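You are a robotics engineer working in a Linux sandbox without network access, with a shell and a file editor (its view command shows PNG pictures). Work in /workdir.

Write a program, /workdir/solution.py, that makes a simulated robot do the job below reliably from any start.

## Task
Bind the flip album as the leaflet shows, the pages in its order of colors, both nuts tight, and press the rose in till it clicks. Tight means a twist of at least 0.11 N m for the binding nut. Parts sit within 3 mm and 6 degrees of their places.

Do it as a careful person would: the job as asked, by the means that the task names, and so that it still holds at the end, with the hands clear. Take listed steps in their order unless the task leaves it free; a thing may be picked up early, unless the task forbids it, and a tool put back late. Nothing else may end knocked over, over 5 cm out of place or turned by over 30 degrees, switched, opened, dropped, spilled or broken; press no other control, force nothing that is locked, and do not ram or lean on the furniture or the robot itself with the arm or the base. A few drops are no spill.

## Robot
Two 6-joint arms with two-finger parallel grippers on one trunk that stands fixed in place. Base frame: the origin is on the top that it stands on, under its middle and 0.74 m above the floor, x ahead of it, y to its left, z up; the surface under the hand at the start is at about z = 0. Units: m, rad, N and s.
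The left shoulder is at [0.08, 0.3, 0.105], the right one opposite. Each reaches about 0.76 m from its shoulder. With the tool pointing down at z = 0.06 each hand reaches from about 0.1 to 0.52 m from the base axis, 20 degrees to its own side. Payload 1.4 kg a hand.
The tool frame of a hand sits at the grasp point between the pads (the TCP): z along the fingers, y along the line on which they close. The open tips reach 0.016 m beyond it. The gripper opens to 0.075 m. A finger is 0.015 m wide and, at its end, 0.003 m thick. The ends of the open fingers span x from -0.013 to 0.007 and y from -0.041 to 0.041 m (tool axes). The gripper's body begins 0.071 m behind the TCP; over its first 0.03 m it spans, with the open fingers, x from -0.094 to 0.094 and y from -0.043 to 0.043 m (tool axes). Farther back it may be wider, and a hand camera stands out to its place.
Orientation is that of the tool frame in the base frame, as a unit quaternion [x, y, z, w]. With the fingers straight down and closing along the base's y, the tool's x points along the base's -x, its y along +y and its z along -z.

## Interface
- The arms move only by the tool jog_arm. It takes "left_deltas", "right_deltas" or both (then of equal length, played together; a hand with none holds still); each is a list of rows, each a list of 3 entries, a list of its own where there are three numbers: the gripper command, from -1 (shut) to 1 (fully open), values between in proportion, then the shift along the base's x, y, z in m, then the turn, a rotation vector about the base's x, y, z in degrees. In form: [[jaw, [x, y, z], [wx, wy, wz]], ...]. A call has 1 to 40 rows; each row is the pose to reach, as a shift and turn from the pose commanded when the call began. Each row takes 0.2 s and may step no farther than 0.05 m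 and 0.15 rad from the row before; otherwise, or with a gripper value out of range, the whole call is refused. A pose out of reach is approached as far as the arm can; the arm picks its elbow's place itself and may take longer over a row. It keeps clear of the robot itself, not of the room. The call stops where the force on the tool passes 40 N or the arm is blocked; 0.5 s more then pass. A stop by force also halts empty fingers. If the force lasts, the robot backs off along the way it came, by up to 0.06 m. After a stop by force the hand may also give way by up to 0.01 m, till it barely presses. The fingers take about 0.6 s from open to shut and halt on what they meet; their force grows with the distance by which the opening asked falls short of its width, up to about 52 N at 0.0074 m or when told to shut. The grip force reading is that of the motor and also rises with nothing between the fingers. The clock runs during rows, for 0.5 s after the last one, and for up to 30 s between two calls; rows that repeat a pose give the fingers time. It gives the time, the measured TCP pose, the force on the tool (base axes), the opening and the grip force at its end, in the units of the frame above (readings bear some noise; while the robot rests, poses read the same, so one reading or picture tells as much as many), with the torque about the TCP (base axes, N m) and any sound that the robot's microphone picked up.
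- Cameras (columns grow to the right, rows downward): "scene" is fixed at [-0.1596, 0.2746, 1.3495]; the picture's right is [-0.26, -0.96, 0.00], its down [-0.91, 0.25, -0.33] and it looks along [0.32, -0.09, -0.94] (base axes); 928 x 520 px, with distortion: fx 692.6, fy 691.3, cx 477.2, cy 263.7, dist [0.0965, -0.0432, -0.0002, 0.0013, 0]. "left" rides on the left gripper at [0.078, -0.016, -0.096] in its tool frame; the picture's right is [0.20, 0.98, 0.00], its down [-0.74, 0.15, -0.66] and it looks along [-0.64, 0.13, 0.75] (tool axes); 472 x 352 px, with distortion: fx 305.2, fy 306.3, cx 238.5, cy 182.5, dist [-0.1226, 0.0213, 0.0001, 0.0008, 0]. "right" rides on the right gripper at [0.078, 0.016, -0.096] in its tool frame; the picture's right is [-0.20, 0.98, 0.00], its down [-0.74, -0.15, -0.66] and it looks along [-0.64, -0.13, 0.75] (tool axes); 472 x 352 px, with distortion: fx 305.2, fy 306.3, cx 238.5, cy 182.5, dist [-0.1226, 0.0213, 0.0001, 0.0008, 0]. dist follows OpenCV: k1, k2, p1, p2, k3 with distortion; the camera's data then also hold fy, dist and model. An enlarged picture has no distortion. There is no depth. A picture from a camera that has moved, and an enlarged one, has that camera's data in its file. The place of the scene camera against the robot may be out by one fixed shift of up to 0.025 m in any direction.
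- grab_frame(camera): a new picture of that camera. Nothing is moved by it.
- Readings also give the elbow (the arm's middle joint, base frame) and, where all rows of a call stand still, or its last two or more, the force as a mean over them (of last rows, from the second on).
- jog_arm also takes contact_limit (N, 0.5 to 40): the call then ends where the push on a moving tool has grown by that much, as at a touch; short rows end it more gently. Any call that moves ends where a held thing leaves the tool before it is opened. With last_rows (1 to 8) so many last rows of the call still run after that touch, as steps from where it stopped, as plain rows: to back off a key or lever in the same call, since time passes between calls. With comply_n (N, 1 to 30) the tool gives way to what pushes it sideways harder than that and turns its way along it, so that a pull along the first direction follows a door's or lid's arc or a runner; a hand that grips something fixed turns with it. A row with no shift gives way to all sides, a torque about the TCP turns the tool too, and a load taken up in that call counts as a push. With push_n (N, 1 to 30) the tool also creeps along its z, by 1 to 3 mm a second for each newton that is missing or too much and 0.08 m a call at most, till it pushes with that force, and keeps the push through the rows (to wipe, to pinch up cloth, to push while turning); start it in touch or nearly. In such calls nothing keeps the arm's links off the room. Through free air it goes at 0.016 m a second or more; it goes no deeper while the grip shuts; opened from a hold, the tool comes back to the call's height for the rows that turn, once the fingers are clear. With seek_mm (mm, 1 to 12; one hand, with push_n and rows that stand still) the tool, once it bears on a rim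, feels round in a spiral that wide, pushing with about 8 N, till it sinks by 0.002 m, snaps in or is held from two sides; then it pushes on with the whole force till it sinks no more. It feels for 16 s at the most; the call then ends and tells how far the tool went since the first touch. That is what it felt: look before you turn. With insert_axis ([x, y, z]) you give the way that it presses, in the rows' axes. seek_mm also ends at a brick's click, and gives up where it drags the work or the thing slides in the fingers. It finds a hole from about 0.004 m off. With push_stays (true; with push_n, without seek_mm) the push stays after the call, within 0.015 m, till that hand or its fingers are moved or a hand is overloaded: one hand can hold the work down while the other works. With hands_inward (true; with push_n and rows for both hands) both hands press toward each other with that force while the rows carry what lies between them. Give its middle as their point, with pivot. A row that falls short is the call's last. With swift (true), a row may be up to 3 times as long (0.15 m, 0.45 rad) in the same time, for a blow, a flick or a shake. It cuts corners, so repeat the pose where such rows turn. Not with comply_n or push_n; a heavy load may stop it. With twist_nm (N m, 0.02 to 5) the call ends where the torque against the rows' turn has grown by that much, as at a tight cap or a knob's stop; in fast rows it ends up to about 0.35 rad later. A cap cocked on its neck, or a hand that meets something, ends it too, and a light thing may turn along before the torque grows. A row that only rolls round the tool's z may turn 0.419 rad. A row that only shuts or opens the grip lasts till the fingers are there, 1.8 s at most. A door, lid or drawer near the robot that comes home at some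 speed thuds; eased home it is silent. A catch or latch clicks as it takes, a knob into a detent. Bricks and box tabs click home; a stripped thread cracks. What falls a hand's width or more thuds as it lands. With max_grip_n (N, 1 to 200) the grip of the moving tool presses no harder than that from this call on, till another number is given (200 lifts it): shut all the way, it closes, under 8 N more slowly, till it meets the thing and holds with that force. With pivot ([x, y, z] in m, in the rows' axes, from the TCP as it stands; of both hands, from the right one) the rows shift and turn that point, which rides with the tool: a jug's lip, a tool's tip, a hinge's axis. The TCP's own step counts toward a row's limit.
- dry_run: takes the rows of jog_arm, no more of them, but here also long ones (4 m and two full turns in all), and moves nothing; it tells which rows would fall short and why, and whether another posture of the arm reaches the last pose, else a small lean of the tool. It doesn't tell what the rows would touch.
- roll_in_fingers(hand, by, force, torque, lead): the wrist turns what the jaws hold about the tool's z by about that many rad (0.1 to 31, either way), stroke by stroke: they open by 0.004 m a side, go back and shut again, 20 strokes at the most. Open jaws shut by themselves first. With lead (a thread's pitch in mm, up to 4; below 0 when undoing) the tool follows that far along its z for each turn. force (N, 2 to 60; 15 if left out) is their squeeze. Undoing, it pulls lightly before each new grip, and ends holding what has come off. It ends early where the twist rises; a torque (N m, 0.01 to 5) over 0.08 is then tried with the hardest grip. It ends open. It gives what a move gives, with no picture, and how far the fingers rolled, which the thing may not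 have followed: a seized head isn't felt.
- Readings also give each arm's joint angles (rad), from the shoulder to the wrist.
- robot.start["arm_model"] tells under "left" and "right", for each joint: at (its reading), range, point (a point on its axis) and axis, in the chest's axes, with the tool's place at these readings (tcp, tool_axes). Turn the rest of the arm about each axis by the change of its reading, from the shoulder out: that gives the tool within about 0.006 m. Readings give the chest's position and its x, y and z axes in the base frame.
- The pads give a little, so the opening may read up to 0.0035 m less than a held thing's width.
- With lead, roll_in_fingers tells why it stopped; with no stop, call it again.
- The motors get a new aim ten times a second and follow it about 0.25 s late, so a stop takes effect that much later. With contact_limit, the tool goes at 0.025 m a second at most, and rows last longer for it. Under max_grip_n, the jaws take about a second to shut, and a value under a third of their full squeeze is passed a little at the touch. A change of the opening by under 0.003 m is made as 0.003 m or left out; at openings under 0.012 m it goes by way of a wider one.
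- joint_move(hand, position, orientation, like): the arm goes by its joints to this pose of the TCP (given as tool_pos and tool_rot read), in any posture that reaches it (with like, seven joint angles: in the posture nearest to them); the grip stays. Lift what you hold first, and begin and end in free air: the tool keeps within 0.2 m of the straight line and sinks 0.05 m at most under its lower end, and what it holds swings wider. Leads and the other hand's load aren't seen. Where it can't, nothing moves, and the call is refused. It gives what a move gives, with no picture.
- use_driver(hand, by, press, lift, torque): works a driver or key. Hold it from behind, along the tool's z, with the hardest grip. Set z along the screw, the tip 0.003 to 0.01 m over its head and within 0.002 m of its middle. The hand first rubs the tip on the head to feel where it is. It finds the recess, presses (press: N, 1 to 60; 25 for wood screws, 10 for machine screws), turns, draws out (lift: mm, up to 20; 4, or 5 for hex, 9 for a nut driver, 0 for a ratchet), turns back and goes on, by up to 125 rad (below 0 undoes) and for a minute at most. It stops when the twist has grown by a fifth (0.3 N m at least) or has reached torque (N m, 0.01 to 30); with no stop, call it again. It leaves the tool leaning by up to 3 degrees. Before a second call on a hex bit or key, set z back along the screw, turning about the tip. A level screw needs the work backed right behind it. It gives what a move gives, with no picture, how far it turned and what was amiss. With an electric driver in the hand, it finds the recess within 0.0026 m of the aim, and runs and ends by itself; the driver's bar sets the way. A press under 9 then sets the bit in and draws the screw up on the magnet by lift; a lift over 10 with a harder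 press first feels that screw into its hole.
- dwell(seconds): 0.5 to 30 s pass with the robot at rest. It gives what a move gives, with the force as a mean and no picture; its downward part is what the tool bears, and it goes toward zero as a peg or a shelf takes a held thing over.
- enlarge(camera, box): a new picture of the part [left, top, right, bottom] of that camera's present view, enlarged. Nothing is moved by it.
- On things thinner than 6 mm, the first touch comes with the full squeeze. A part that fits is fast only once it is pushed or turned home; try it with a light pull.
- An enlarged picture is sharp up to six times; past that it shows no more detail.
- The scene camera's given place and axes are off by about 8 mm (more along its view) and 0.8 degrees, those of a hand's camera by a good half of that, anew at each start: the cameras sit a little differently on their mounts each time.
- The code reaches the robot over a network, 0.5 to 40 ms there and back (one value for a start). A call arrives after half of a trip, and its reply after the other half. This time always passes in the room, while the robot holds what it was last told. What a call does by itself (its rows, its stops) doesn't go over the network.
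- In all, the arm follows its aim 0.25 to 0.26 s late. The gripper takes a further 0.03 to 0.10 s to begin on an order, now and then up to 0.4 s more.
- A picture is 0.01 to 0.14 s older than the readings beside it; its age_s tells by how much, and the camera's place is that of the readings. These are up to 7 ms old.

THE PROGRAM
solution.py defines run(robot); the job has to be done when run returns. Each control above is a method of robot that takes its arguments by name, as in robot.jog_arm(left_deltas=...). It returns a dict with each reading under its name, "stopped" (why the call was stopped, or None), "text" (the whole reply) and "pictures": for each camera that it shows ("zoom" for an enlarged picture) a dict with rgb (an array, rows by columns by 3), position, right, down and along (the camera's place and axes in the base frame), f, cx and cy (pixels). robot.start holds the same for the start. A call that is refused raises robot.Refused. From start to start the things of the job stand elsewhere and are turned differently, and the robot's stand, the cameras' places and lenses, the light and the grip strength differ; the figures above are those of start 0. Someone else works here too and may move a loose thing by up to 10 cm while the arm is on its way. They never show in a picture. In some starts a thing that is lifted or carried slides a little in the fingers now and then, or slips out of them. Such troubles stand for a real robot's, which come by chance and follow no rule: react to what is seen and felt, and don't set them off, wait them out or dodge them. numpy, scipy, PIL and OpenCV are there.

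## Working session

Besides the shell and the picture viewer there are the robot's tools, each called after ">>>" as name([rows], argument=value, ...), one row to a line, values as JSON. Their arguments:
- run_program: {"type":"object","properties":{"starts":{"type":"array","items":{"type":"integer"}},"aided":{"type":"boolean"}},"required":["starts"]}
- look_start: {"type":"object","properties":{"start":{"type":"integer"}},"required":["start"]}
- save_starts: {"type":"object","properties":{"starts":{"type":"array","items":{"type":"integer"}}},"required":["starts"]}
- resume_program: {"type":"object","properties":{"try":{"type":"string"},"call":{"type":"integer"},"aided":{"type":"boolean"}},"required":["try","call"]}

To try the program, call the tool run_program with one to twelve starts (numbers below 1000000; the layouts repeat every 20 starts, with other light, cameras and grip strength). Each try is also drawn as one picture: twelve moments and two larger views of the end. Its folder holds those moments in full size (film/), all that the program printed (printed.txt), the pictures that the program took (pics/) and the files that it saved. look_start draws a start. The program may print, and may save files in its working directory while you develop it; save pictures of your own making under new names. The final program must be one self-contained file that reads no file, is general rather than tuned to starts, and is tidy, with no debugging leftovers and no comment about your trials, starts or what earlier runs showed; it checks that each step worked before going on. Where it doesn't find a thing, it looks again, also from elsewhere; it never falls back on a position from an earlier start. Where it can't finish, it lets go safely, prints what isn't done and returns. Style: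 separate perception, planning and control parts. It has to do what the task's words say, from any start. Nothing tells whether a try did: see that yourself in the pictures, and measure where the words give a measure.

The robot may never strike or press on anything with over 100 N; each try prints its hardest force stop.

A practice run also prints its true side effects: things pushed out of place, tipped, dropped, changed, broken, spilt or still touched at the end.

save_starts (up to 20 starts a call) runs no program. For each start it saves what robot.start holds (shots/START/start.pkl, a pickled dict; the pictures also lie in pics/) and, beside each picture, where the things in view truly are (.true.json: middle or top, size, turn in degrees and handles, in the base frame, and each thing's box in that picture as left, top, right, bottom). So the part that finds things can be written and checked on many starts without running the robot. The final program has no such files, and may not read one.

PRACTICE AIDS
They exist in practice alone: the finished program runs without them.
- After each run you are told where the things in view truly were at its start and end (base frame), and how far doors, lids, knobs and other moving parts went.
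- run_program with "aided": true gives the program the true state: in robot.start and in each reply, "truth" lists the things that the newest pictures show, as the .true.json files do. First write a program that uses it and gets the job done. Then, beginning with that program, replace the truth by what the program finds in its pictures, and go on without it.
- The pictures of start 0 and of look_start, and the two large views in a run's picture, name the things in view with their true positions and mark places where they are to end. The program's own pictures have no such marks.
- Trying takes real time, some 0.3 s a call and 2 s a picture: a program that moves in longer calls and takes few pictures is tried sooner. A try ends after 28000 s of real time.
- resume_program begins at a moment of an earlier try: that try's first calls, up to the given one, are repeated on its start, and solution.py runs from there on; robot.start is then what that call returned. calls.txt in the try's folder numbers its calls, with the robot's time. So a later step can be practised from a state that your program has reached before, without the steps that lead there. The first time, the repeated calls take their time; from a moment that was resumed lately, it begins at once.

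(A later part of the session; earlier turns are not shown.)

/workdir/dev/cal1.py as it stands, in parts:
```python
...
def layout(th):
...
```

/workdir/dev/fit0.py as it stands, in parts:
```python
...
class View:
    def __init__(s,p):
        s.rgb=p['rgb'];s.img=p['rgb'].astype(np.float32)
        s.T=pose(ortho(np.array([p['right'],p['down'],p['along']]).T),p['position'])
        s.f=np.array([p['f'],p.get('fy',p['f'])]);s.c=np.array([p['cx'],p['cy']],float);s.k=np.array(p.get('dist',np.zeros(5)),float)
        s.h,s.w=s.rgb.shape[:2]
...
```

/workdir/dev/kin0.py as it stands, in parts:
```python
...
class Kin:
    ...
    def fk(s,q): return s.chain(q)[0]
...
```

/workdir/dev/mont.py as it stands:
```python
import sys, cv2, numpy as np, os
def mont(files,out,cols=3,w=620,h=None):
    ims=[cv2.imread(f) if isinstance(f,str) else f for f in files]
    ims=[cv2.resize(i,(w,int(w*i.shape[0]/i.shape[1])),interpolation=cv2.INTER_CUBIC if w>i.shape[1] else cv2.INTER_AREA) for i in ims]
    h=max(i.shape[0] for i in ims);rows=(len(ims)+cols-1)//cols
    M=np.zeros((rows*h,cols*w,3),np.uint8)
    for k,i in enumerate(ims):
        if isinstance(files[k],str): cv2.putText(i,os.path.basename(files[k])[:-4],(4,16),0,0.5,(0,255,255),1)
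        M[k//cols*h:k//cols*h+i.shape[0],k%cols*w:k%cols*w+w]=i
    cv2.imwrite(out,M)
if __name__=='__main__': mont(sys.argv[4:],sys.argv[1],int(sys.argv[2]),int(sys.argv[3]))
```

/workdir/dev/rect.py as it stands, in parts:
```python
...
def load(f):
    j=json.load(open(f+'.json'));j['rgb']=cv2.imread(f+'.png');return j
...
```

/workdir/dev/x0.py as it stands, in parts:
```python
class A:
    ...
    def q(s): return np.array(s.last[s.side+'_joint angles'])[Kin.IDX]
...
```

```bash
cd /workdir; d=$(ls -d runs/* | tail -1); cat $d/printed.txt | cut -c1-220;  python3 dev/mont.py v/a.png 3 560 $(ls $d/pics/*zoom.png)
```

```text
(no output)
```

View /workdir/v/a.png

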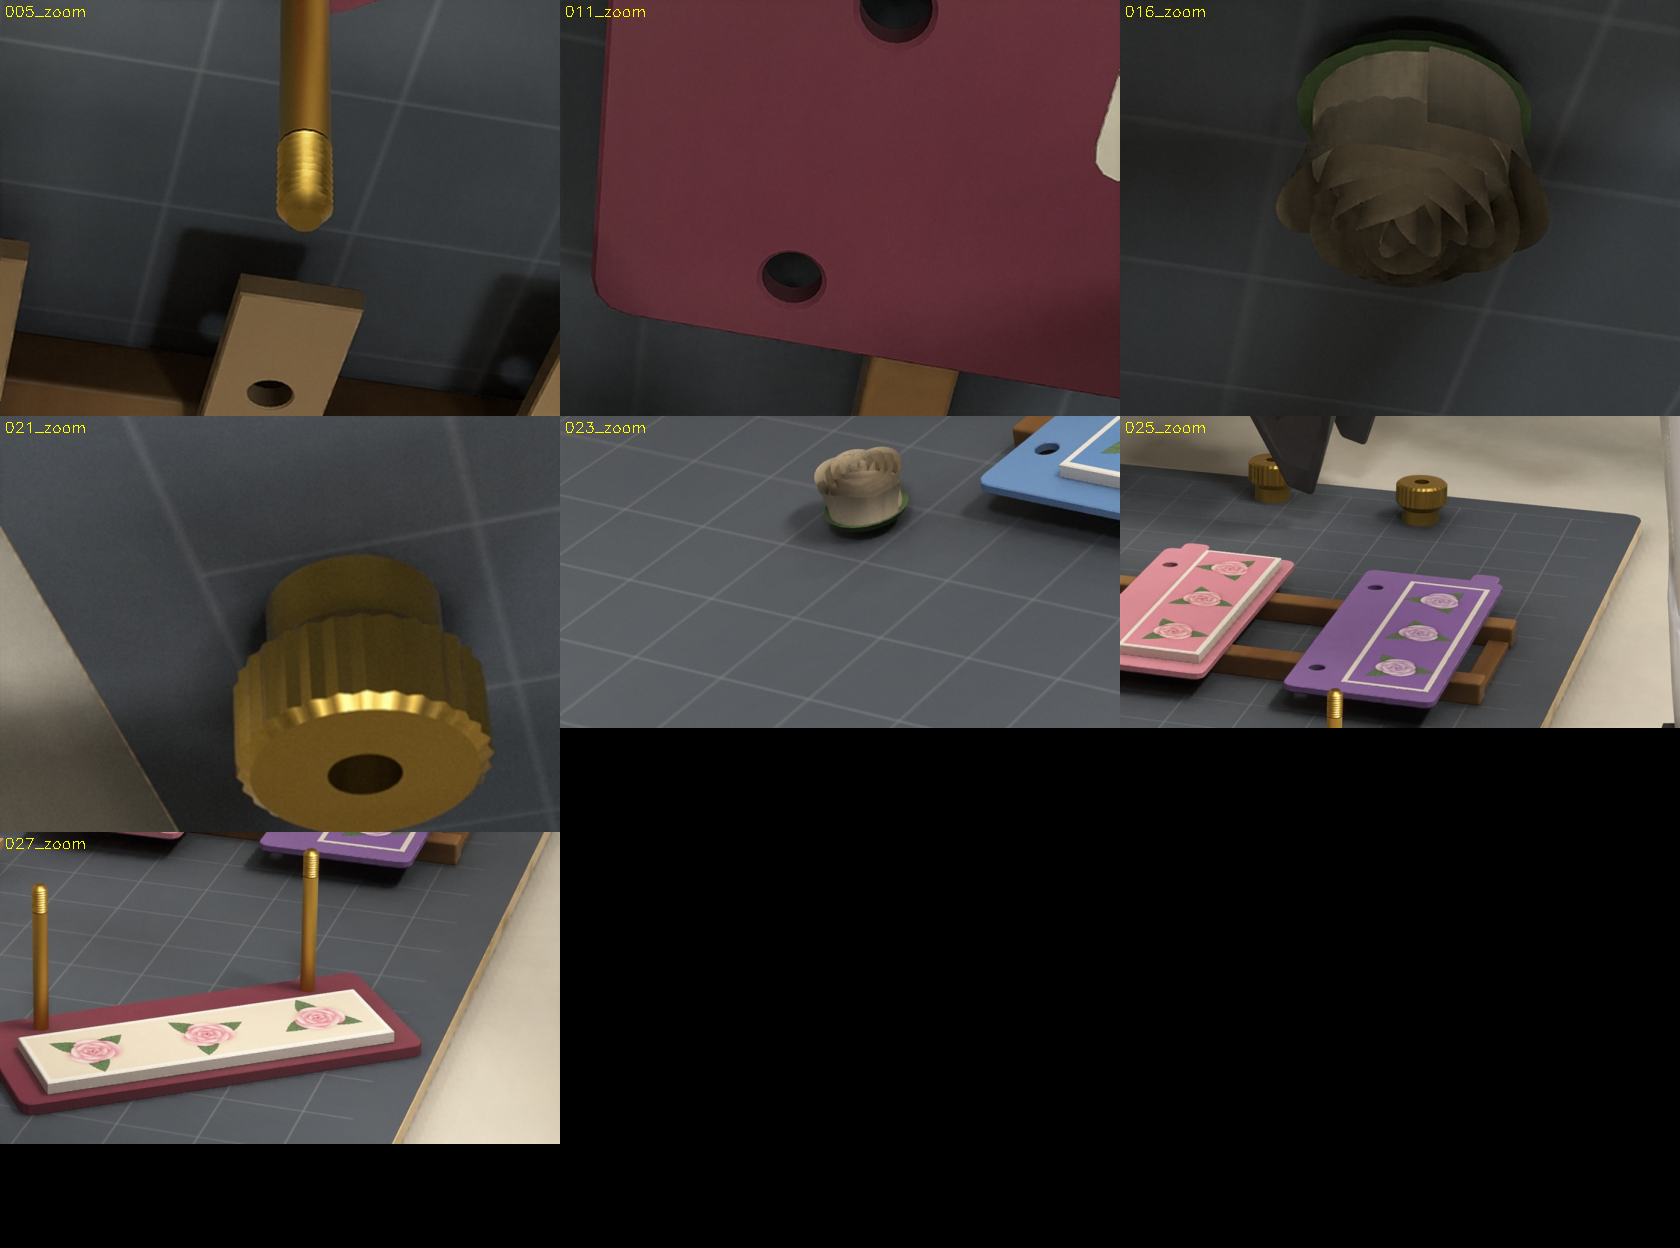

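```bash
cd /workdir; python3 - <<'E'
import pickle, cv2, numpy as np
D=pickle.load(open('runs/006_start12/out.pkl','rb'))
F=[o for o in D['out'] if o['tag']=='fing']
ims=[]
for im in (F[0]['pic']['rgb'],D['start']['pictures']['right']['rgb']):
    im=(255*(im[...,::-1]/255.)**0.55).astype(np.uint8);im=cv2.resize(im,None,fx=2,fy=2,interpolation=cv2.INTER_CUBIC)
    for x in range(0,472,20): cv2.line(im,(2*x,700),(2*x,690),(0,255,255)); cv2.putText(im,str(x),(2*x-8,686),0,.3,(0,255,255))
    for y in range(0,352,20): cv2.line(im,(0,2*y),(10,2*y),(0,255,255)); cv2.putText(im,str(y),(12,2*y+3),0,.3,(0,255,255))
    ims.append(im[160:])
cv2.imwrite('v/a.png',np.hstack(ims))
for o in F[:4]:
    g=o['pic']['rgb'].mean(2);m=(g<62).astype(np.uint8);m[:100]=0
    c=max(cv2.findContours(m,cv2.RETR_EXTERNAL,cv2.CHAIN_APPROX_NONE)[0],key=len)
    print(o['last']['left_opening'],cv2.approxPolyDP(c,1.3,True)[:,0].tolist())
E
```

```text
0.0749 [[0, 226], [0, 268], [2, 269], [0, 270], [0, 276], [4, 278], [3, 281], [0, 278], [0, 280], [2, 281], [2, 284], [4, 282], [8, 284], [7, 286], [4, 286], [4, 289], [1, 288], [4, 289], [6, 293], [0, 293], [2, 296], [2, 293], [7, 295], [6, 298], [8, 299], [8, 304], [6, 305], [10, 309], [10, 313], [8, 314], [16, 326], [13, 332], [17, 332], [15, 331], [16, 329], [21, 332], [31, 345], [30, 351], [381, 351], [389, 345], [389, 341], [388, 343], [387, 342], [389, 338], [460, 338], [465, 339], [466, 343], [454, 351], [471, 351], [471, 220], [455, 230], [454, 234], [458, 230], [465, 230], [457, 237], [451, 239], [442, 247], [425, 258], [423, 257], [424, 259], [421, 260], [419, 255], [422, 255], [427, 249], [432, 249], [439, 243], [441, 245], [441, 242], [434, 244], [423, 253], [417, 255], [414, 251], [420, 248], [422, 244], [413, 250], [398, 236], [355, 187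], [328, 145], [323, 147], [315, 167], [304, 298], [280, 313], [261, 312], [252, 315], [231, 348], [210, 348], [113, 337], [109, 335], [110, 319], [120, 269], [119, 273], [116, 267], [118, 264], [116, 258], [119, 257], [119, 253], [118, 255], [115, 252], [118, 251], [119, 243], [117, 235], [120, 234], [118, 233], [120, 230], [118, 232], [116, 230], [119, 228], [117, 228], [118, 225], [121, 227], [123, 226], [120, 224], [124, 220], [121, 217], [122, 211], [127, 207], [124, 203], [128, 199], [125, 197], [129, 195], [128, 190], [131, 188], [131, 191], [134, 193], [132, 186], [133, 185], [135, 188], [134, 186], [137, 185], [138, 187], [138, 185], [134, 183], [132, 184], [131, 181], [137, 178], [139, 183], [148, 144], [152, 140], [155, 140], [153, 139], [155, 136], [154, 133], [157, 132], [155, 130], [158, 126], [156, 119], [151, 116], [150, 112], [144, 111], [135, 119], [109, 149]]
0.0562 [[13, 266], [13, 270], [38, 314], [37, 317], [31, 317], [21, 334], [44, 341], [44, 335], [46, 332], [58, 351], [398, 351], [397, 348], [399, 346], [397, 344], [395, 345], [393, 342], [392, 344], [382, 341], [386, 338], [433, 338], [439, 342], [428, 351], [471, 351], [471, 218], [463, 226], [456, 228], [457, 229], [451, 232], [446, 238], [439, 240], [413, 256], [411, 254], [416, 249], [419, 249], [432, 240], [433, 236], [414, 248], [412, 247], [414, 245], [412, 245], [408, 250], [404, 249], [399, 244], [389, 249], [389, 245], [385, 246], [333, 184], [308, 141], [303, 143], [296, 161], [282, 310], [280, 312], [236, 308], [221, 308], [214, 310], [209, 314], [201, 343], [198, 346], [132, 339], [131, 334], [134, 317], [132, 317], [131, 313], [133, 307], [131, 306], [133, 304], [130, 302], [132, 299], [130, 301], [128, 299], [128, 296], [132, 292], [129, 294], [127, 290], [130, 289], [125, 288],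 [127, 287], [127, 284], [130, 286], [126, 283], [128, 281], [126, 278], [126, 268], [128, 264], [130, 265], [130, 260], [127, 258], [130, 254], [128, 254], [129, 252], [127, 249], [129, 248], [130, 250], [130, 248], [128, 247], [129, 242], [126, 240], [127, 237], [125, 232], [170, 129], [173, 130], [173, 122], [175, 120], [176, 123], [178, 123], [176, 121], [177, 116], [183, 113], [179, 115], [177, 111], [172, 111], [167, 114], [164, 112], [159, 116], [157, 115], [153, 126], [150, 125], [150, 136], [143, 147], [26, 243]]
0.0378 [[51, 274], [73, 328], [65, 351], [394, 351], [396, 344], [383, 346], [383, 344], [378, 343], [378, 341], [375, 340], [380, 337], [409, 339], [409, 345], [399, 351], [471, 351], [471, 238], [467, 239], [457, 249], [419, 272], [411, 275], [403, 281], [399, 279], [407, 275], [403, 275], [399, 279], [397, 278], [397, 282], [390, 284], [389, 286], [382, 270], [389, 265], [390, 262], [392, 263], [390, 262], [391, 260], [397, 260], [401, 255], [409, 254], [410, 252], [398, 245], [400, 249], [397, 252], [378, 263], [370, 256], [311, 181], [288, 137], [284, 138], [277, 159], [263, 309], [261, 311], [199, 304], [179, 304], [171, 309], [167, 341], [165, 343], [155, 342], [151, 338], [152, 258], [195, 126], [194, 124], [196, 122], [192, 118], [185, 123], [165, 156], [66, 245]]
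0.0191 [[65, 350], [471, 351], [471, 238], [468, 238], [463, 245], [440, 260], [403, 281], [399, 279], [407, 274], [402, 276], [393, 284], [390, 284], [365, 299], [353, 268], [286, 176], [269, 136], [266, 133], [263, 134], [257, 156], [248, 232], [242, 307], [236, 309], [185, 303], [183, 300], [216, 139], [217, 125], [212, 124], [192, 162], [103, 253], [93, 278], [93, 284], [106, 334], [97, 335], [84, 331], [72, 330], [70, 340], [67, 343]]
```

View /workdir/v/a.png

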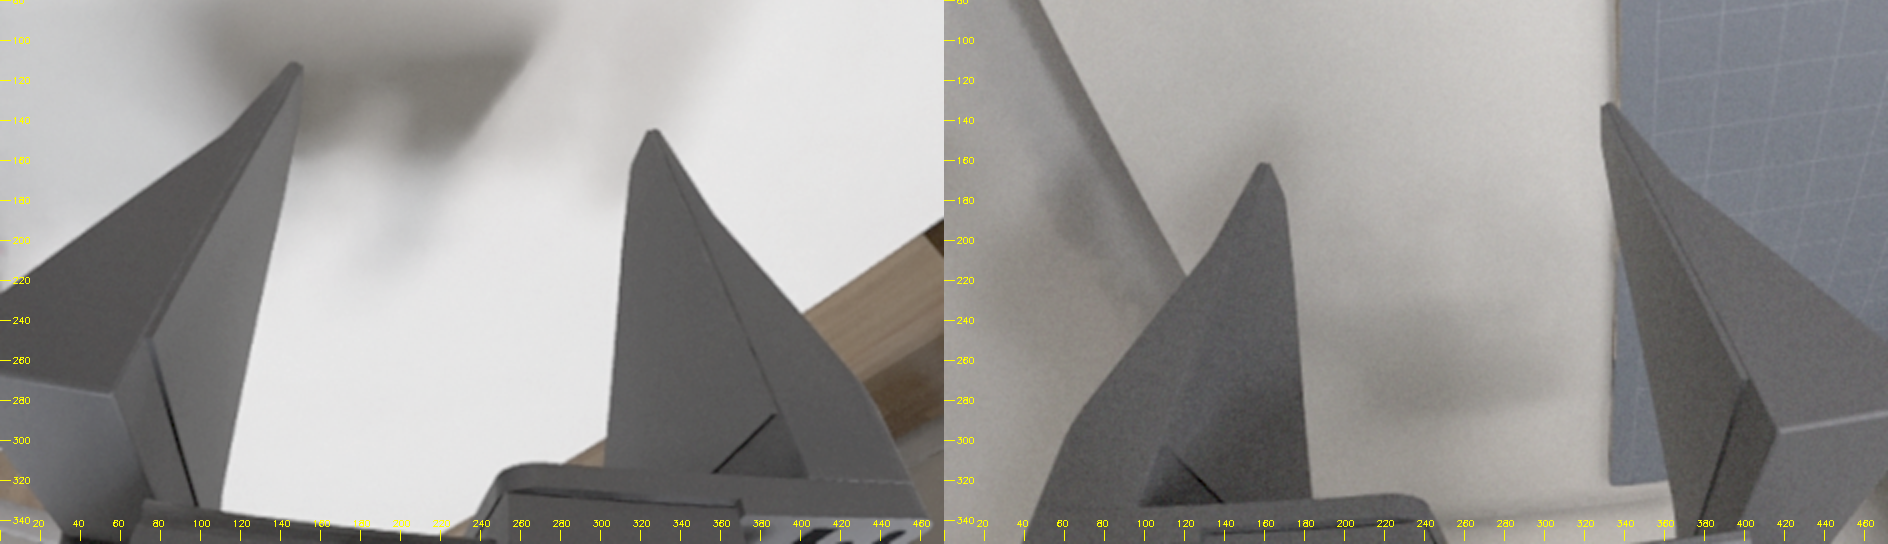

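```bash
cd /workdir; mkdir -p src; cat > src/a_geometry.py <<'E'
"""Binds the flip album: stacks spacers, pages and cover on the posts, tightens both nuts, presses the rose in.

Parts of this file: geometry, part models, perception, calibration, planning, control, the job.
Poses are 4 x 4 matrices in metres. The world frame has the table top at z = 0.
"""
import cv2
import numpy as np
from scipy.spatial.transform import Rotation

# ---------------------------------------------------------------------------------------------- geometry

MM = 1e-3
DEG = np.pi / 180
EX, EY, EZ = np.eye(3)


def turn(vector):
    return cv2.Rodrigues(np.asarray(vector, float))[0]


def turn_vector(rotation):
    return Rotation.from_matrix(rotation).as_rotvec()


def pose(rotation=None, position=(0, 0, 0)):
    result = np.eye(4)
    if rotation is not None:
        result[:3, :3] = rotation
    result[:3, 3] = position
    return result


def flat_pose(x, y, z, yaw):
    return pose(turn(EZ * yaw), (x, y, z))


def inverse(p):
    return pose(p[:3, :3].T, -p[:3, :3].T @ p[:3, 3])


def apply(p, points):
    return np.asarray(points, float) @ p[:3, :3].T + p[:3, 3]


def shifted(p, offset):
    return pose(p[:3, :3], p[:3, 3] + offset)


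def raised(p, height):
    return shifted(p, EZ * height)


def pose_from(vector):
    return pose(turn(vector[3:]), vector[:3])


def pose_vector(p):
    return np.r_[p[:3, 3], turn_vector(p[:3, :3])]


def between(a, b, part):
    rotation = turn(turn_vector(b[:3, :3] @ a[:3, :3].T) * part) @ a[:3, :3]
    return pose(rotation, a[:3, 3] + (b[:3, 3] - a[:3, 3]) * part)


def nearest_rotation(matrix):
    u, _, vt = np.linalg.svd(matrix)
    return u @ vt


def yaw_of(p):
    return np.arctan2(p[1, 0], p[0, 0])


def tilt_of(p):
    return np.arccos(np.clip(p[2, 2], -1, 1))


def levelled(p, z=None):
    return flat_pose(p[0, 3], p[1, 3], p[2, 3] if z is None else z, yaw_of(p))


def wrap(angle):
    return (angle + np.pi) % (2 * np.pi) - np.pi


def unit(vector):
    return vector / (np.linalg.norm(vector, axis=-1, keepdims=True) + 1e-12)


def length(vector):
    return float(np.linalg.norm(vector))


def skew(v):
    return np.array([[0, -v[2], v[1]], [v[2], 0, -v[0]], [-v[1], v[0], 0]])


def adjoint(p):
    """Carries a small motion (shift, turn) from the frame p to the frame that p is given in."""
    result = np.zeros((6, 6))
    result[:3, :3] = result[3:, 3:] = p[:3, :3]
    result[:3, 3:] = skew(p[:3, 3]) @ p[:3, :3]
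    return result


def pose_information(*spreads):
    return np.diag(1 / np.square(spreads))


E
cat > src/b_parts.py <<'E'
# ------------------------------------------------------------------------------------------- part models
# A part's frame lies in the middle of its underside: x along it, y toward its spine, z up.

MAT_TOP = 6 * MM
REST_TOP = 15 * MM
HALF_LENGTH = 65 * MM
HOLE_X = 45 * MM
HOLE_Y = 20 * MM
POST_TOP = 53 * MM
ROSE_HOLE = np.array([40, -10, 4]) * MM
TAB_Y = {"pink": 16, "yellow": 7.25, "green": -1.5, "blue": -10.25, "purple": -19}


class Edges:
    """Points on the edges of a part, each with the direction in which the part's own colour lies.

    An edge on a step has a second height, which is the one seen when the wall of the step faces the camera.
    """

    def __init__(self, rows):
        self.rows = rows
        self.points = rows[:, :3] * MM
        self.inward = np.c_[rows[:, 3:5], np.zeros(len(rows))]
        self.wall = rows[:, 5] * MM
        self.on_print = rows[:, 6] > 0

    @staticmethod
    def line(a, b, z, inward, wall=0.0, on_print=False):
        a, b = np.array(a, float), np.array(b, float)
        count = max(2, int(length(b - a) / 2.5))
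        along = (np.arange(count)[:, None] + 0.5) / count
        return np.c_[a + (b - a) * along, np.tile([z, *inward, wall, on_print], (count, 1))]

    @staticmethod
    def box(x0, x1, y0, y1, z, corner, colour_inside=True, **more):
        s = 1 if colour_inside else -1
        return np.vstack([Edges.line((x0 + corner, y0), (x1 - corner, y0), z, (0, s), **more),
                          Edges.line((x0 + corner, y1), (x1 - corner, y1), z, (0, -s), **more),
                          Edges.line((x0, y0 + corner), (x0, y1 - corner), z, (s, 0), **more),
                          Edges.line((x1, y0 + corner), (x1, y1 - corner), z, (-s, 0), **more)])

    @staticmethod
    def hole(x, y, radius, z):
        angle = np.arange(14) * 2 * np.pi / 14
        out = np.c_[np.cos(angle), np.sin(angle)]
        return np.c_[out * radius + (x, y), np.full(14, z), out, np.zeros((14, 2))]


class Board:
    """A flat part: cover, page or spacer. Sizes are given in mm."""

    def __init__(self, name, colour, half_width, thickness, panel=0.0, light=None):
        self.name, self.colour = name, colour
        self.half_width, self.thickness, self.height = half_width * MM, thickness * MM, (thickness + panel) * MM
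        self.light = None if light is None else np.array(light) * MM
        self.hole_y = 0.0 if name == "spacer" else HOLE_Y
        outline = Edges.box(-65, 65, -half_width, half_width, thickness, 1.5 if name == "spacer" else 5, wall=thickness)
        rows = [outline]
        if name != "back":
            rows += [Edges.hole(x, self.hole_y / MM, 2.9, thickness) for x in (-45, 45)]
        if name in TAB_Y:
            rows[0] = outline[(outline[:, 0] < 64.9) | (np.abs(outline[:, 1] - TAB_Y[name]) > 7.5)]
            top = thickness + panel + 0.5
            rows.append(Edges.box(-54.3, 54.3, -19.2, 9.2, top, 2, on_print=True))
            rows.append(Edges.box(-56, 56, -21, 11, top, 2, False, wall=panel, on_print=True))
        elif name == "back":
            rows.append(Edges.box(-56, 56, -21, 11, thickness + panel + 0.5, 2, False, wall=panel, on_print=True))
        elif name == "front":
            rows.append(Edges.hole(40, -10, 3.5, thickness))
            rows.append(Edges.box(-57.8, 19.1, -19.85, 1.85, thickness + 0.75, 3, False, on_print=True))
        self.edges = Edges(np.vstack(rows))

    def corners(self, margin=0.0):
        x, y = HALF_LENGTH + margin, self.half_width + margin
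        return np.array([(sx * x, sy * y, z) for z in (0, self.thickness) for sx in (-1, 1) for sy in (-1, 1)])

    def holes(self):
        return np.array([(x, self.hole_y, 0) for x in (-HOLE_X, HOLE_X)])


BOARDS = {board.name: board for board in (
    Board("back", "maroon", 28, 4, 4, light=(-56, 56, -21, 11)),
    Board("front", "maroon", 28, 4, light=(-58, 19, -20, 2)),
    Board("spacer", "wood", 8, 4),
    Board("purple", "purple", 28, 3),
    *(Board(name, name, 28, 3, 4) for name in ("pink", "yellow", "green", "blue")))}


E
cat > src/c_view.py <<'E'
# -------------------------------------------------------------------------------------------- perception

class View:
    """One picture with its lens, the camera's pose in the world and a mask of what the hand hides."""

    def __init__(self, picture, camera=None):
        self.rgb = np.ascontiguousarray(picture["rgb"])
        self.image = self.rgb.astype(np.float32)
        self.height, self.width = self.rgb.shape[:2]
        self.focal = np.array([picture["f"], picture.get("fy", picture["f"])], float)
        self.centre = np.array([picture["cx"], picture["cy"]], float)
        self.dist = np.array(picture.get("dist", np.zeros(5)), float)
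        axes = nearest_rotation(np.array([picture["right"], picture["down"], picture["along"]], float).T)
        self.reported = pose(axes, picture["position"])
        self.camera = self.reported if camera is None else camera
        self.hidden = np.zeros((self.height, self.width), np.uint8)
        self.joints = None

    def pixels(self, points):
        """Projects points given in the camera's frame."""
        depth = np.maximum(points[..., 2], 1e-3)
        x, y = points[..., 0] / depth, points[..., 1] / depth
        k1, k2, p1, p2, k3 = self.dist
        r2 = np.minimum(x * x + y * y, 1.6)
        gain = 1 + r2 * (k1 + r2 * (k2 + r2 * k3))
        bent = np.stack([x * gain + 2 * p1 * x * y + p2 * (r2 + 2 * x * x),
                         y * gain + p1 * (r2 + 2 * y * y) + 2 * p2 * x * y], -1)
        return bent * self.focal + self.centre

    def project(self, points):
        return self.pixels(apply(inverse(self.camera), points))

    def rays(self, pixels):
        """Unit rays in the camera's frame."""
        lens = np.array([[self.focal[0], 0, self.centre[0]], [0, self.focal[1], self.centre[1]], [0, 0, 1]])
        flat = cv2.undistortPoints(np.asarray(pixels, float).reshape(-1, 1, 2), lens, self.dist)[:, 0]
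        return unit(np.c_[flat, np.ones(len(flat))])

    def on_plane(self, pixels, z):
        rays = self.rays(pixels) @ self.camera[:3, :3].T
        return self.camera[:3, 3] + rays * ((z - self.camera[2, 3]) / np.minimum(rays[:, 2], -1e-3))[:, None]

    def sample(self, pixels, image=None):
        image = self.image if image is None else image
        grid = pixels.reshape(len(pixels), -1, 2).astype(np.float32)
        values = cv2.remap(image, grid[..., 0], grid[..., 1], cv2.INTER_LINEAR, borderMode=cv2.BORDER_REPLICATE)
        return values.reshape(pixels.shape[:-1] + image.shape[2:])

    def shows(self, pixels, border=4, hidden=None):
        hidden = self.hidden if hidden is None else hidden
        u, v = pixels[..., 0], pixels[..., 1]
        inside = (u > border) & (u < self.width - 1 - border) & (v > border) & (v < self.height - 1 - border)
        return inside & (hidden[np.clip(v, 0, self.height - 1).astype(int), np.clip(u, 0, self.width - 1).astype(int)] == 0)

    def hide(self, points, margin=3, mask=None):
        """Masks the convex hull of points given in the camera's frame."""
        mask = self.hidden if mask is None else mask
        hull = cv2.convexHull(np.clip(self.pixels(points), -4000, 4000).round().astype(np.int32))
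        cv2.fillConvexPoly(mask, hull, 1)
        cv2.polylines(mask, [hull], True, 1, 2 * margin + 1)


def edge_profiles(view, pixels, normals, reach):
    """Colours across edges in steps of half a pixel, from 3 pixels before the reach to 3 beyond it."""
    steps = np.arange(-reach - 3, reach + 3.01, 0.5)
    along = np.c_[-normals[:, 1], normals[:, 0]]
    grid = (pixels[:, None, None] + steps[None, :, None, None] * normals[:, None, None]
            + np.array([-1, 0, 1])[None, None, :, None] * along[:, None, None])
    return view.sample(grid).mean(2)


def strongest_edges(profiles, likeness, reach):
    """Offset and strength of the clearest step in each profile that has the wanted colour just before it."""
    slope = np.linalg.norm(profiles[:, 2:] - profiles[:, :-2], axis=2)
    offsets = np.arange(-reach, reach + 0.01, 0.5)
    step = slope[:, 5:-5]
    score = (np.minimum(step, 30) + 0.02 * step) * likeness[:, 3:-9] * np.exp(-0.5 * (offsets / reach) ** 2)
    rows, best = np.arange(len(score))[:, None], score.argmax(1) + 5
    for _ in range(2):
        best = np.clip(best + slope[rows, best[:, None] + [-1, 0, 1]].argmax(1) - 1, 3, slope.shape[1] - 4)
    peak = slope[rows, best[:, None] + np.arange(-3, 4)]
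    peak = np.maximum(peak - 0.5 * peak[:, 3:4], 0)
    return (best - 5) * 0.5 - reach + peak @ (np.arange(-3, 4) * 0.5) / (peak.sum(1) + 1e-6), score.max(1)


def colour_likeness(colours, wanted):
    """Near 1 for the wanted colour, also in shade."""
    ratio = np.log(colours + 12) - np.log(wanted + 12)
    shade = ratio.mean(-1)
    return np.exp(-((ratio - shade[..., None]) ** 2).sum(-1) / 0.22 ** 2 - (shade / 0.7) ** 2)


class Matches:
    """Model points with the picture edges found for them."""

    FIELDS = ("points", "targets", "normals", "weights", "expected")

    def __init__(self, points, targets, normals, weights, expected):
        self.points, self.targets, self.normals = points, targets, normals
        self.weights, self.expected = weights, expected

    @staticmethod
    def joined(many):
        return Matches(*(np.concatenate([getattr(m, field) for m in many]) for field in Matches.FIELDS))

    def errors(self, view, seen):
        return ((self.targets - view.pixels(apply(seen, self.points))) * self.normals).sum(1)

    def slopes(self, view, seen):
        """How each error falls with a small shift and turn of the model in its own frame."""
        points = apply(seen, self.points)
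        base = view.pixels(points)
        shift = np.stack([((view.pixels(points + seen[:3, axis] * 1e-5) - base) * self.normals).sum(1) / 1e-5
                          for axis in range(3)], 1)
        return np.c_[shift, np.cross(self.points, shift)]


def match_board(view, board, seen, reach, place=None, hidden=None):
    """Looks for the edges of a board that lies at place within a model which the camera sees at seen."""
    place = np.eye(4) if place is None else place
    edges, where = board.edges, seen @ place
    toward = inverse(where)[:3, 3] - edges.points
    outward = np.where(edges.on_print[:, None], edges.inward, -edges.inward)
    wall_seen = (edges.wall > 0) & ((toward * outward).sum(1) > 0)
    points = edges.points - np.outer(np.where(wall_seen & edges.on_print, edges.wall + 0.5 * MM, 0), EZ)
    pixels = view.pixels(apply(where, points))
    along = unit(view.pixels(apply(where, points + np.cross(EZ, edges.inward) * 1e-4)) - pixels)
    normals = np.c_[-along[:, 1], along[:, 0]]
    inside = view.pixels(apply(where, points + edges.inward * 1e-4)) - pixels
    normals *= -np.sign((inside * normals).sum(1))[:, None]
    expected = view.shows(pixels, hidden=hidden) & (toward[:, 2] > 0.15 * np.linalg.norm(toward, axis=1))
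    colours = view.sample((pixels - normals * (reach / 2 + 2.5))[:, None])[:, 0]
    plain = expected & ~edges.on_print & (colour_score(colours, board.colour) > 0.3)
    if plain.sum() < 6:
        return Matches(apply(place, points), pixels, normals, np.zeros(len(points)), expected)
    profiles = edge_profiles(view, pixels, normals, reach)
    offsets, strength = strongest_edges(profiles, colour_likeness(profiles, np.median(colours[plain], 0)), reach)
    wall_width = np.abs(((view.pixels(apply(where, points - np.outer(edges.wall, EZ))) - pixels) * normals).sum(1))
    weights = np.where(wall_seen & (wall_width > 0.5), 0.2, 1.0) * np.where(edges.on_print, 0.5, 1.0)
    return Matches(apply(place, points), pixels + normals * offsets[:, None], normals,
                   weights * (expected & (strength > 2.5)), expected)


class Fit:
    """A model's pose in the camera's frame, with how well the picture bears it out."""

    def __init__(self, view, seen, matches):
        self.view, self.seen, self.matches = view, seen, matches
        self.errors = matches.errors(view, seen)
        self.good = (matches.weights > 0) & (np.abs(self.errors) < 0.9)
        self.count = int(self.good.sum())
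        self.share = self.count / max(1, int(matches.expected.sum()))
        self.extent = self.count / len(self.good)
        slopes = matches.slopes(view, seen)
        self.information = slopes.T @ (slopes * (matches.weights * self.good)[:, None]) / EDGE_NOISE ** 2

    @property
    def world(self):
        return self.view.camera @ self.seen


EDGE_NOISE = 0.7
LOOSE_PRIOR = pose_information(0.03, 0.03, 0.03, 0.15, 0.15, 0.3)


def fit_edges(view, match, seen, reaches, prior=None, information=LOOSE_PRIOR):
    """Moves a model till its edges lie on those in the picture. match(seen, reach) finds the edges."""
    prior = seen if prior is None else prior
    for reach in reaches:
        matches = match(seen, reach)
        for scale in (reach, 0.6 * reach, 0.4 * reach):
            errors, slopes = matches.errors(view, seen), matches.slopes(view, seen)
            weights = matches.weights / (1 + (errors / scale) ** 2) ** 2 / EDGE_NOISE ** 2
            pull = slopes.T @ (weights * errors) + information @ pose_vector(inverse(seen) @ prior)
            seen = seen @ pose_from(np.linalg.solve(slopes.T @ (slopes * weights[:, None]) + information, pull))
    return Fit(view, seen, matches)


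def fit_board(view, board, seen, reaches=(8, 5, 3, 2), **prior):
    return fit_edges(view, lambda at, reach: match_board(view, board, at, reach), seen, reaches, **prior)


E
cat > dev/colstat.py <<'E'
import sys; sys.path.insert(0,'dev')
from fit0 import *
from cal1 import layout
import json, collections
acc=collections.defaultdict(list)
for s in range(20):
    d=pickle.load(open(f'shots/{s}/start.pkl','rb'))
    for cam in ('scene','left'):
        im=d['pictures'][cam]['rgb'];hsv=cv2.cvtColor(cv2.GaussianBlur(im,(3,3),0).astype('f')/255,cv2.COLOR_RGB2HSV)
        H,S,Vv=hsv[...,0],hsv[...,1],hsv[...,2]
        for t in json.load(open(f'shots/{s}/pics/000_{cam}.true.json'))['things']:
            if 'box' not in t: continue
            l,tp,r,b=[max(0,x) for x in t['box']];p=hsv[tp:b,l:r].reshape(-1,3)
            p=p[(p[:,1]>.25)&(p[:,2]>.15)]
            if len(p)<30: continue
            h=(p[:,0]+60)%360-60;hist=np.histogram(h,np.arange(-60,301,10))[0];hm=-55+10*hist.argmax();q=p[np.abs(h-hm)<12]
            nm=t['name']
            if nm=='album page': nm+=' '+('pink' if hm<10 else 'yel' if hm<70 else 'green' if hm<170 else 'blue' if hm<245 else 'purple')
            acc[nm,cam].append([np.median((q[:,0]+60)%360-60),*np.median(q[:,1:],0)])
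np.set_printoptions(suppress=True,precision=2)
for k,v in sorted(acc.items()):
    v=np.array(v);print(k,len(v),np.percentile(v,3,0),np.median(v,0),np.percentile(v,97,0))
E
python3 dev/colstat.py
```

```text
('album page blue', 'left') 20 [210.27   0.34   0.55] [213.99   0.4    0.68] [216.76   0.47   0.81]
('album page blue', 'scene') 21 [209.88   0.3    0.42] [214.29   0.37   0.62] [216.86   0.43   0.7 ]
('album page green', 'left') 1 [93.66  0.36  0.54] [93.66  0.36  0.54] [93.66  0.36  0.54]
('album page green', 'scene') 18 [89.02  0.28  0.46] [102.69   0.31   0.52] [132.77   0.36   0.65]
('album page pink', 'scene') 20 [-36.82   0.29   0.57] [-7.85  0.32  0.69] [0.99 0.36 0.88]
('album page purple', 'scene') 19 [256.22   0.29   0.42] [278.08   0.32   0.53] [290.74   0.37   0.69]
('album page yel', 'scene') 20 [42.98  0.51  0.71] [47.43  0.57  0.77] [55.32  0.62  0.92]
('back cover', 'scene') 20 [-22.53   0.34   0.32] [-8.88  0.44  0.4 ] [35.06  0.48  0.63]
('binding nut', 'scene') 38 [35.69  0.51  0.27] [39.64  0.6   0.4 ] [47.91  0.66  0.62]
('front cover', 'left') 19 [-17.88   0.45   0.39] [-9.09  0.5   0.47] [10.04  0.53  0.59]
('front cover', 'scene') 20 [-21.83   0.42   0.38] [-11.13   0.47   0.42] [-5.21  0.51  0.53]
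('page rest', 'left') 15 [211.4    0.35   0.55] [214.     0.41   0.67] [216.64   0.47   0.83]
('page rest', 'scene') 15 [42.81  0.38  0.6 ] [47.07  0.56  0.77] [212.93   0.63   0.89]
('paper rose', 'left') 7 [30.36  0.29  0.2 ] [33.33  0.33  0.23] [38.57  0.42  0.29]
('paper rose', 'scene') 13 [30.84  0.28  0.19] [34.05  0.3   0.37] [81.21  0.36  0.45]
('spacer rest', 'left') 10 [30.8   0.41  0.53] [32.1   0.48  0.64] [33.24  0.51  0.7 ]
('spacer rest', 'scene') 10 [29.24  0.37  0.38] [32.65  0.45  0.46] [34.03  0.49  0.55]
('spacer strip', 'left') 79 [29.17  0.38  0.44] [31.94  0.47  0.64] [33.79  0.51  0.79]
('spacer strip', 'scene') 96 [28.88  0.32  0.36] [32.26  0.43  0.49] [41.08  0.51  0.64]
```

```bash
cd /workdir; cat > src/c_colour.py <<'E'
# Hue with its spread in degrees, least saturation, least chroma.
COLOURS = {"maroon": (350, 24, 0.30, 0.07), "pink": (350, 24, 0.22, 0.09), "yellow": (49, 11, 0.40, 0.16),
           "green": (110, 38, 0.20, 0.08), "blue": (213, 16, 0.29, 0.13), "purple": (275, 26, 0.22, 0.08),
           "wood": (32, 11, 0.32, 0.11), "brass": (41, 13, 0.48, 0.08)}


def hue_saturation_value(colours):
    hsv = cv2.cvtColor(np.asarray(colours, np.float32).reshape(1, -1, 3) / 255, cv2.COLOR_RGB2HSV)
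    return np.moveaxis(hsv.reshape(np.shape(colours)), -1, 0)


def ramp(values, middle, width):
    return np.clip((values - middle) / width + 0.5, 0, 1)


def colour_score(colours, name):
    hue, spread, saturation, chroma = COLOURS[name]
    h, s, v = hue_saturation_value(colours)
    off = np.abs((h - hue + 180) % 360 - 180)
    return ramp(-off, -spread, 0.6 * spread) * ramp(s, saturation, 0.1) * ramp(s * v, chroma, 0.6 * chroma)


E
cat > dev/load.py <<'E'
import glob, pickle, sys, os, json, time
sys.path.insert(0,'/workdir/dev')
from mont import mont
_src=''.join(open(f).read() for f in sorted(glob.glob('/workdir/src/[a-y]_*.py')))
open('/tmp/_src.py','w').write(_src)
exec(compile(_src,'/tmp/_src.py','exec'))
np.set_printoptions(suppress=True,linewidth=200,precision=2)
def draw(view,fits,z=2,gamma=1.0):
    im=cv2.resize((255*(view.rgb[...,::-1]/255.)**gamma).astype(np.uint8),None,fx=z,fy=z,interpolation=cv2.INTER_CUBIC)
    for c in cv2.findContours(view.hidden,cv2.RETR_LIST,cv2.CHAIN_APPROX_SIMPLE)[0]: cv2.polylines(im,[c*z],True,(255,128,0),1)
    for f in fits:
        m=f.matches;P=view.pixels(apply(f.seen,m.points))
        for p,t,w,g,e in zip(P,m.targets,m.weights,f.good,m.expected):
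            if e: cv2.circle(im,tuple((((t if g else p)+.5)*z-.5).round().astype(int)),1,(0,255,0) if g else (0,0,255),-1)
    return im
E
cat > dev/cal4.py <<'E'
from load import *
import kin0
from cal1 import layout
from scipy.optimize import least_squares
import collections
X0=pose(nearest_rotation(np.array([[.2025,.9793,0],[-.7388,.1528,-.6565],[-.643,.133,.7543]]).T),[.0783,-.0162,-.096])
acc=collections.defaultdict(list)
for run in sys.argv[1:]:
    D=pickle.load(open(run+'/out.pkl','rb'));RR=pickle.load(open(run+'/res.pkl','rb'));lay=layout(D['start']['truth']);K=kin0.Kin(D['start'],'left')
    R=[r for r in RR['res'] if r['frac']>.68 and r['n']>300 and r['tag']=='cal']
    def cam(x,q): return pose_from(x[12:18])@K.fk(q+x[:6])@pose_from(x[6:12])@X0
    x=least_squares(lambda x:np.r_[np.concatenate([pose_vector(inverse(r['C'])@cam(x,r['q']))*[1e3,1e3,1e3,200,200,200] for r in R]),x*10],np.zeros(18),loss='soft_l1').x
    out=[]
    for o in D['out']:
        if o['tag'] not in('cal','hys'): continue
        q=np.array(o['last']['left_joint angles'])[kin0.Kin.IDX];V=View(o['pic'],cam(x,q))
        f=fit_edges(V,lambda at,reach:Matches.joined([match_board(V,BOARDS[n],at,reach,W) for n,W in lay]),inverse(V.camera),(3,2,2),information=np.eye(6))
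        out.append(dict(tag=o['tag'],q=q,C=inverse(f.seen),read=V.reported,last=o['last'],n=f.count,info=f.information,sd=f.errors[f.good].std()))
        for n,W in lay:
            b=BOARDS[n];m=match_board(V,b,f.seen@W,2)
            if (m.weights>0).mean()<.7: continue
            J=m.slopes(V,f.seen@W);a=-(J[:,:3]*b.edges.inward).sum(1);e=m.errors(V,f.seen@W)
            for row,aa,bb,d,w in zip(b.edges.rows,a,J[:,2],e,m.weights):
                if w>0 and aa>900: acc[n if n in('spacer','front','purple') else 'page',int(row[6]),(round(row[0],1) if row[3] else 0,round(row[1],1) if row[4] else 0) if abs(row[3]*row[4])<1e-6 and (row[6] or row[5]) else ('hole%.0f'%(abs(row[1]-20)>5 and n=='front'),),w<.3].append((aa*1e-3,bb*1e-3,d))
    print(run,np.percentile([o['n'] for o in out],[0,10,50]),np.median([o['sd'] for o in out]))
    pickle.dump(dict(res=out,start=D['start']),open(run+'/res2.pkl','wb'))
for k,v in sorted(acc.items(),key=str):
    v=np.array(v);s=least_squares(lambda x:v[:,:2]@x-v[:,2],[0,0],loss='cauchy',f_scale=.3)
    if len(v)>150 and (k[1] or 'hole' in str(k[2])): print(k[0],k[1],[float(x) if not isinstance(x,str) else x for x in k[2]],int(k[3]),len(v),'out %.2f dz %.2f mad %.2f'%(*s.x,np.median(np.abs(s.fun))))
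E
time python3 dev/cal4.py runs/006_start1 runs/006_start12 runs/006_start16
```

```text
runs/006_start1 [472.  541.1 709. ] 0.29081883375142437
runs/006_start12 [454.  523.5 679.5] 0.3350579172546825
runs/006_start16 [397.  518.3 786.5] 0.30006344470524066
front 0 ['hole0'] 0 2580 out -0.09 dz -0.02 mad 0.14
front 0 ['hole1'] 0 892 out 0.29 dz 0.01 mad 0.14
front 1 [0.0, -19.8] 0 2867 out -0.21 dz -0.17 mad 0.10
front 1 [0.0, 1.8] 0 2866 out -0.32 dz -0.10 mad 0.05
front 1 [-57.8, 0.0] 0 494 out 0.72 dz 0.01 mad 0.07
front 1 [19.1, 0.0] 0 612 out 0.00 dz -0.07 mad 0.08
page 0 ['hole0'] 0 3535 out 0.07 dz 0.04 mad 0.17
page 1 [0.0, -19.2] 0 4588 out 2.63 dz -0.35 mad 0.27
page 1 [0.0, -21.0] 0 1990 out -0.75 dz -0.06 mad 0.22
page 1 [0.0, -21.0] 1 2813 out -2.97 dz 4.07 mad 0.24
page 1 [0.0, 11.0] 0 4584 out 0.75 dz -2.90 mad 0.87
page 1 [0.0, 11.0] 1 750 out 1.14 dz 1.27 mad 0.71
page 1 [0.0, 9.2] 0 4965 out -0.36 dz -1.52 mad 0.50
page 1 [-54.3, 0.0] 0 1207 out -0.04 dz -0.03 mad 0.18
page 1 [-56.0, 0.0] 0 763 out 0.07 dz -0.32 mad 0.16
page 1 [-56.0, 0.0] 1 629 out 0.13 dz 3.18 mad 0.25
page 1 [54.3, 0.0] 0 1033 out 0.04 dz -0.18 mad 0.30
page 1 [56.0, 0.0] 0 1078 out 0.18 dz -0.04 mad 0.17
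page 1 [56.0, 0.0] 1 168 out 0.60 dz -0.21 mad 0.30
purple 0 ['hole0'] 0 755 out 0.07 dz 0.04 mad 0.18
purple 1 [0.0, -19.2] 0 1171 out 2.49 dz 0.21 mad 0.32
purple 1 [0.0, -21.0] 0 1334 out -0.81 dz 0.30 mad 0.36
purple 1 [0.0, 11.0] 0 1489 out 2.61 dz 0.01 mad 0.28
purple 1 [0.0, 9.2] 0 1454 out -0.92 dz 0.09 mad 0.27
purple 1 [-54.3, 0.0] 0 227 out -0.04 dz 0.23 mad 0.09
purple 1 [-56.0, 0.0] 0 277 out -0.00 dz -0.07 mad 0.09
purple 1 [56.0, 0.0] 0 154 out -0.05 dz -0.11 mad 0.13
spacer 0 ['hole0'] 0 1718 out 0.05 dz 0.05 mad 0.14
real	0m16.023s
user	0m15.911s
sys	0m0.280s
```

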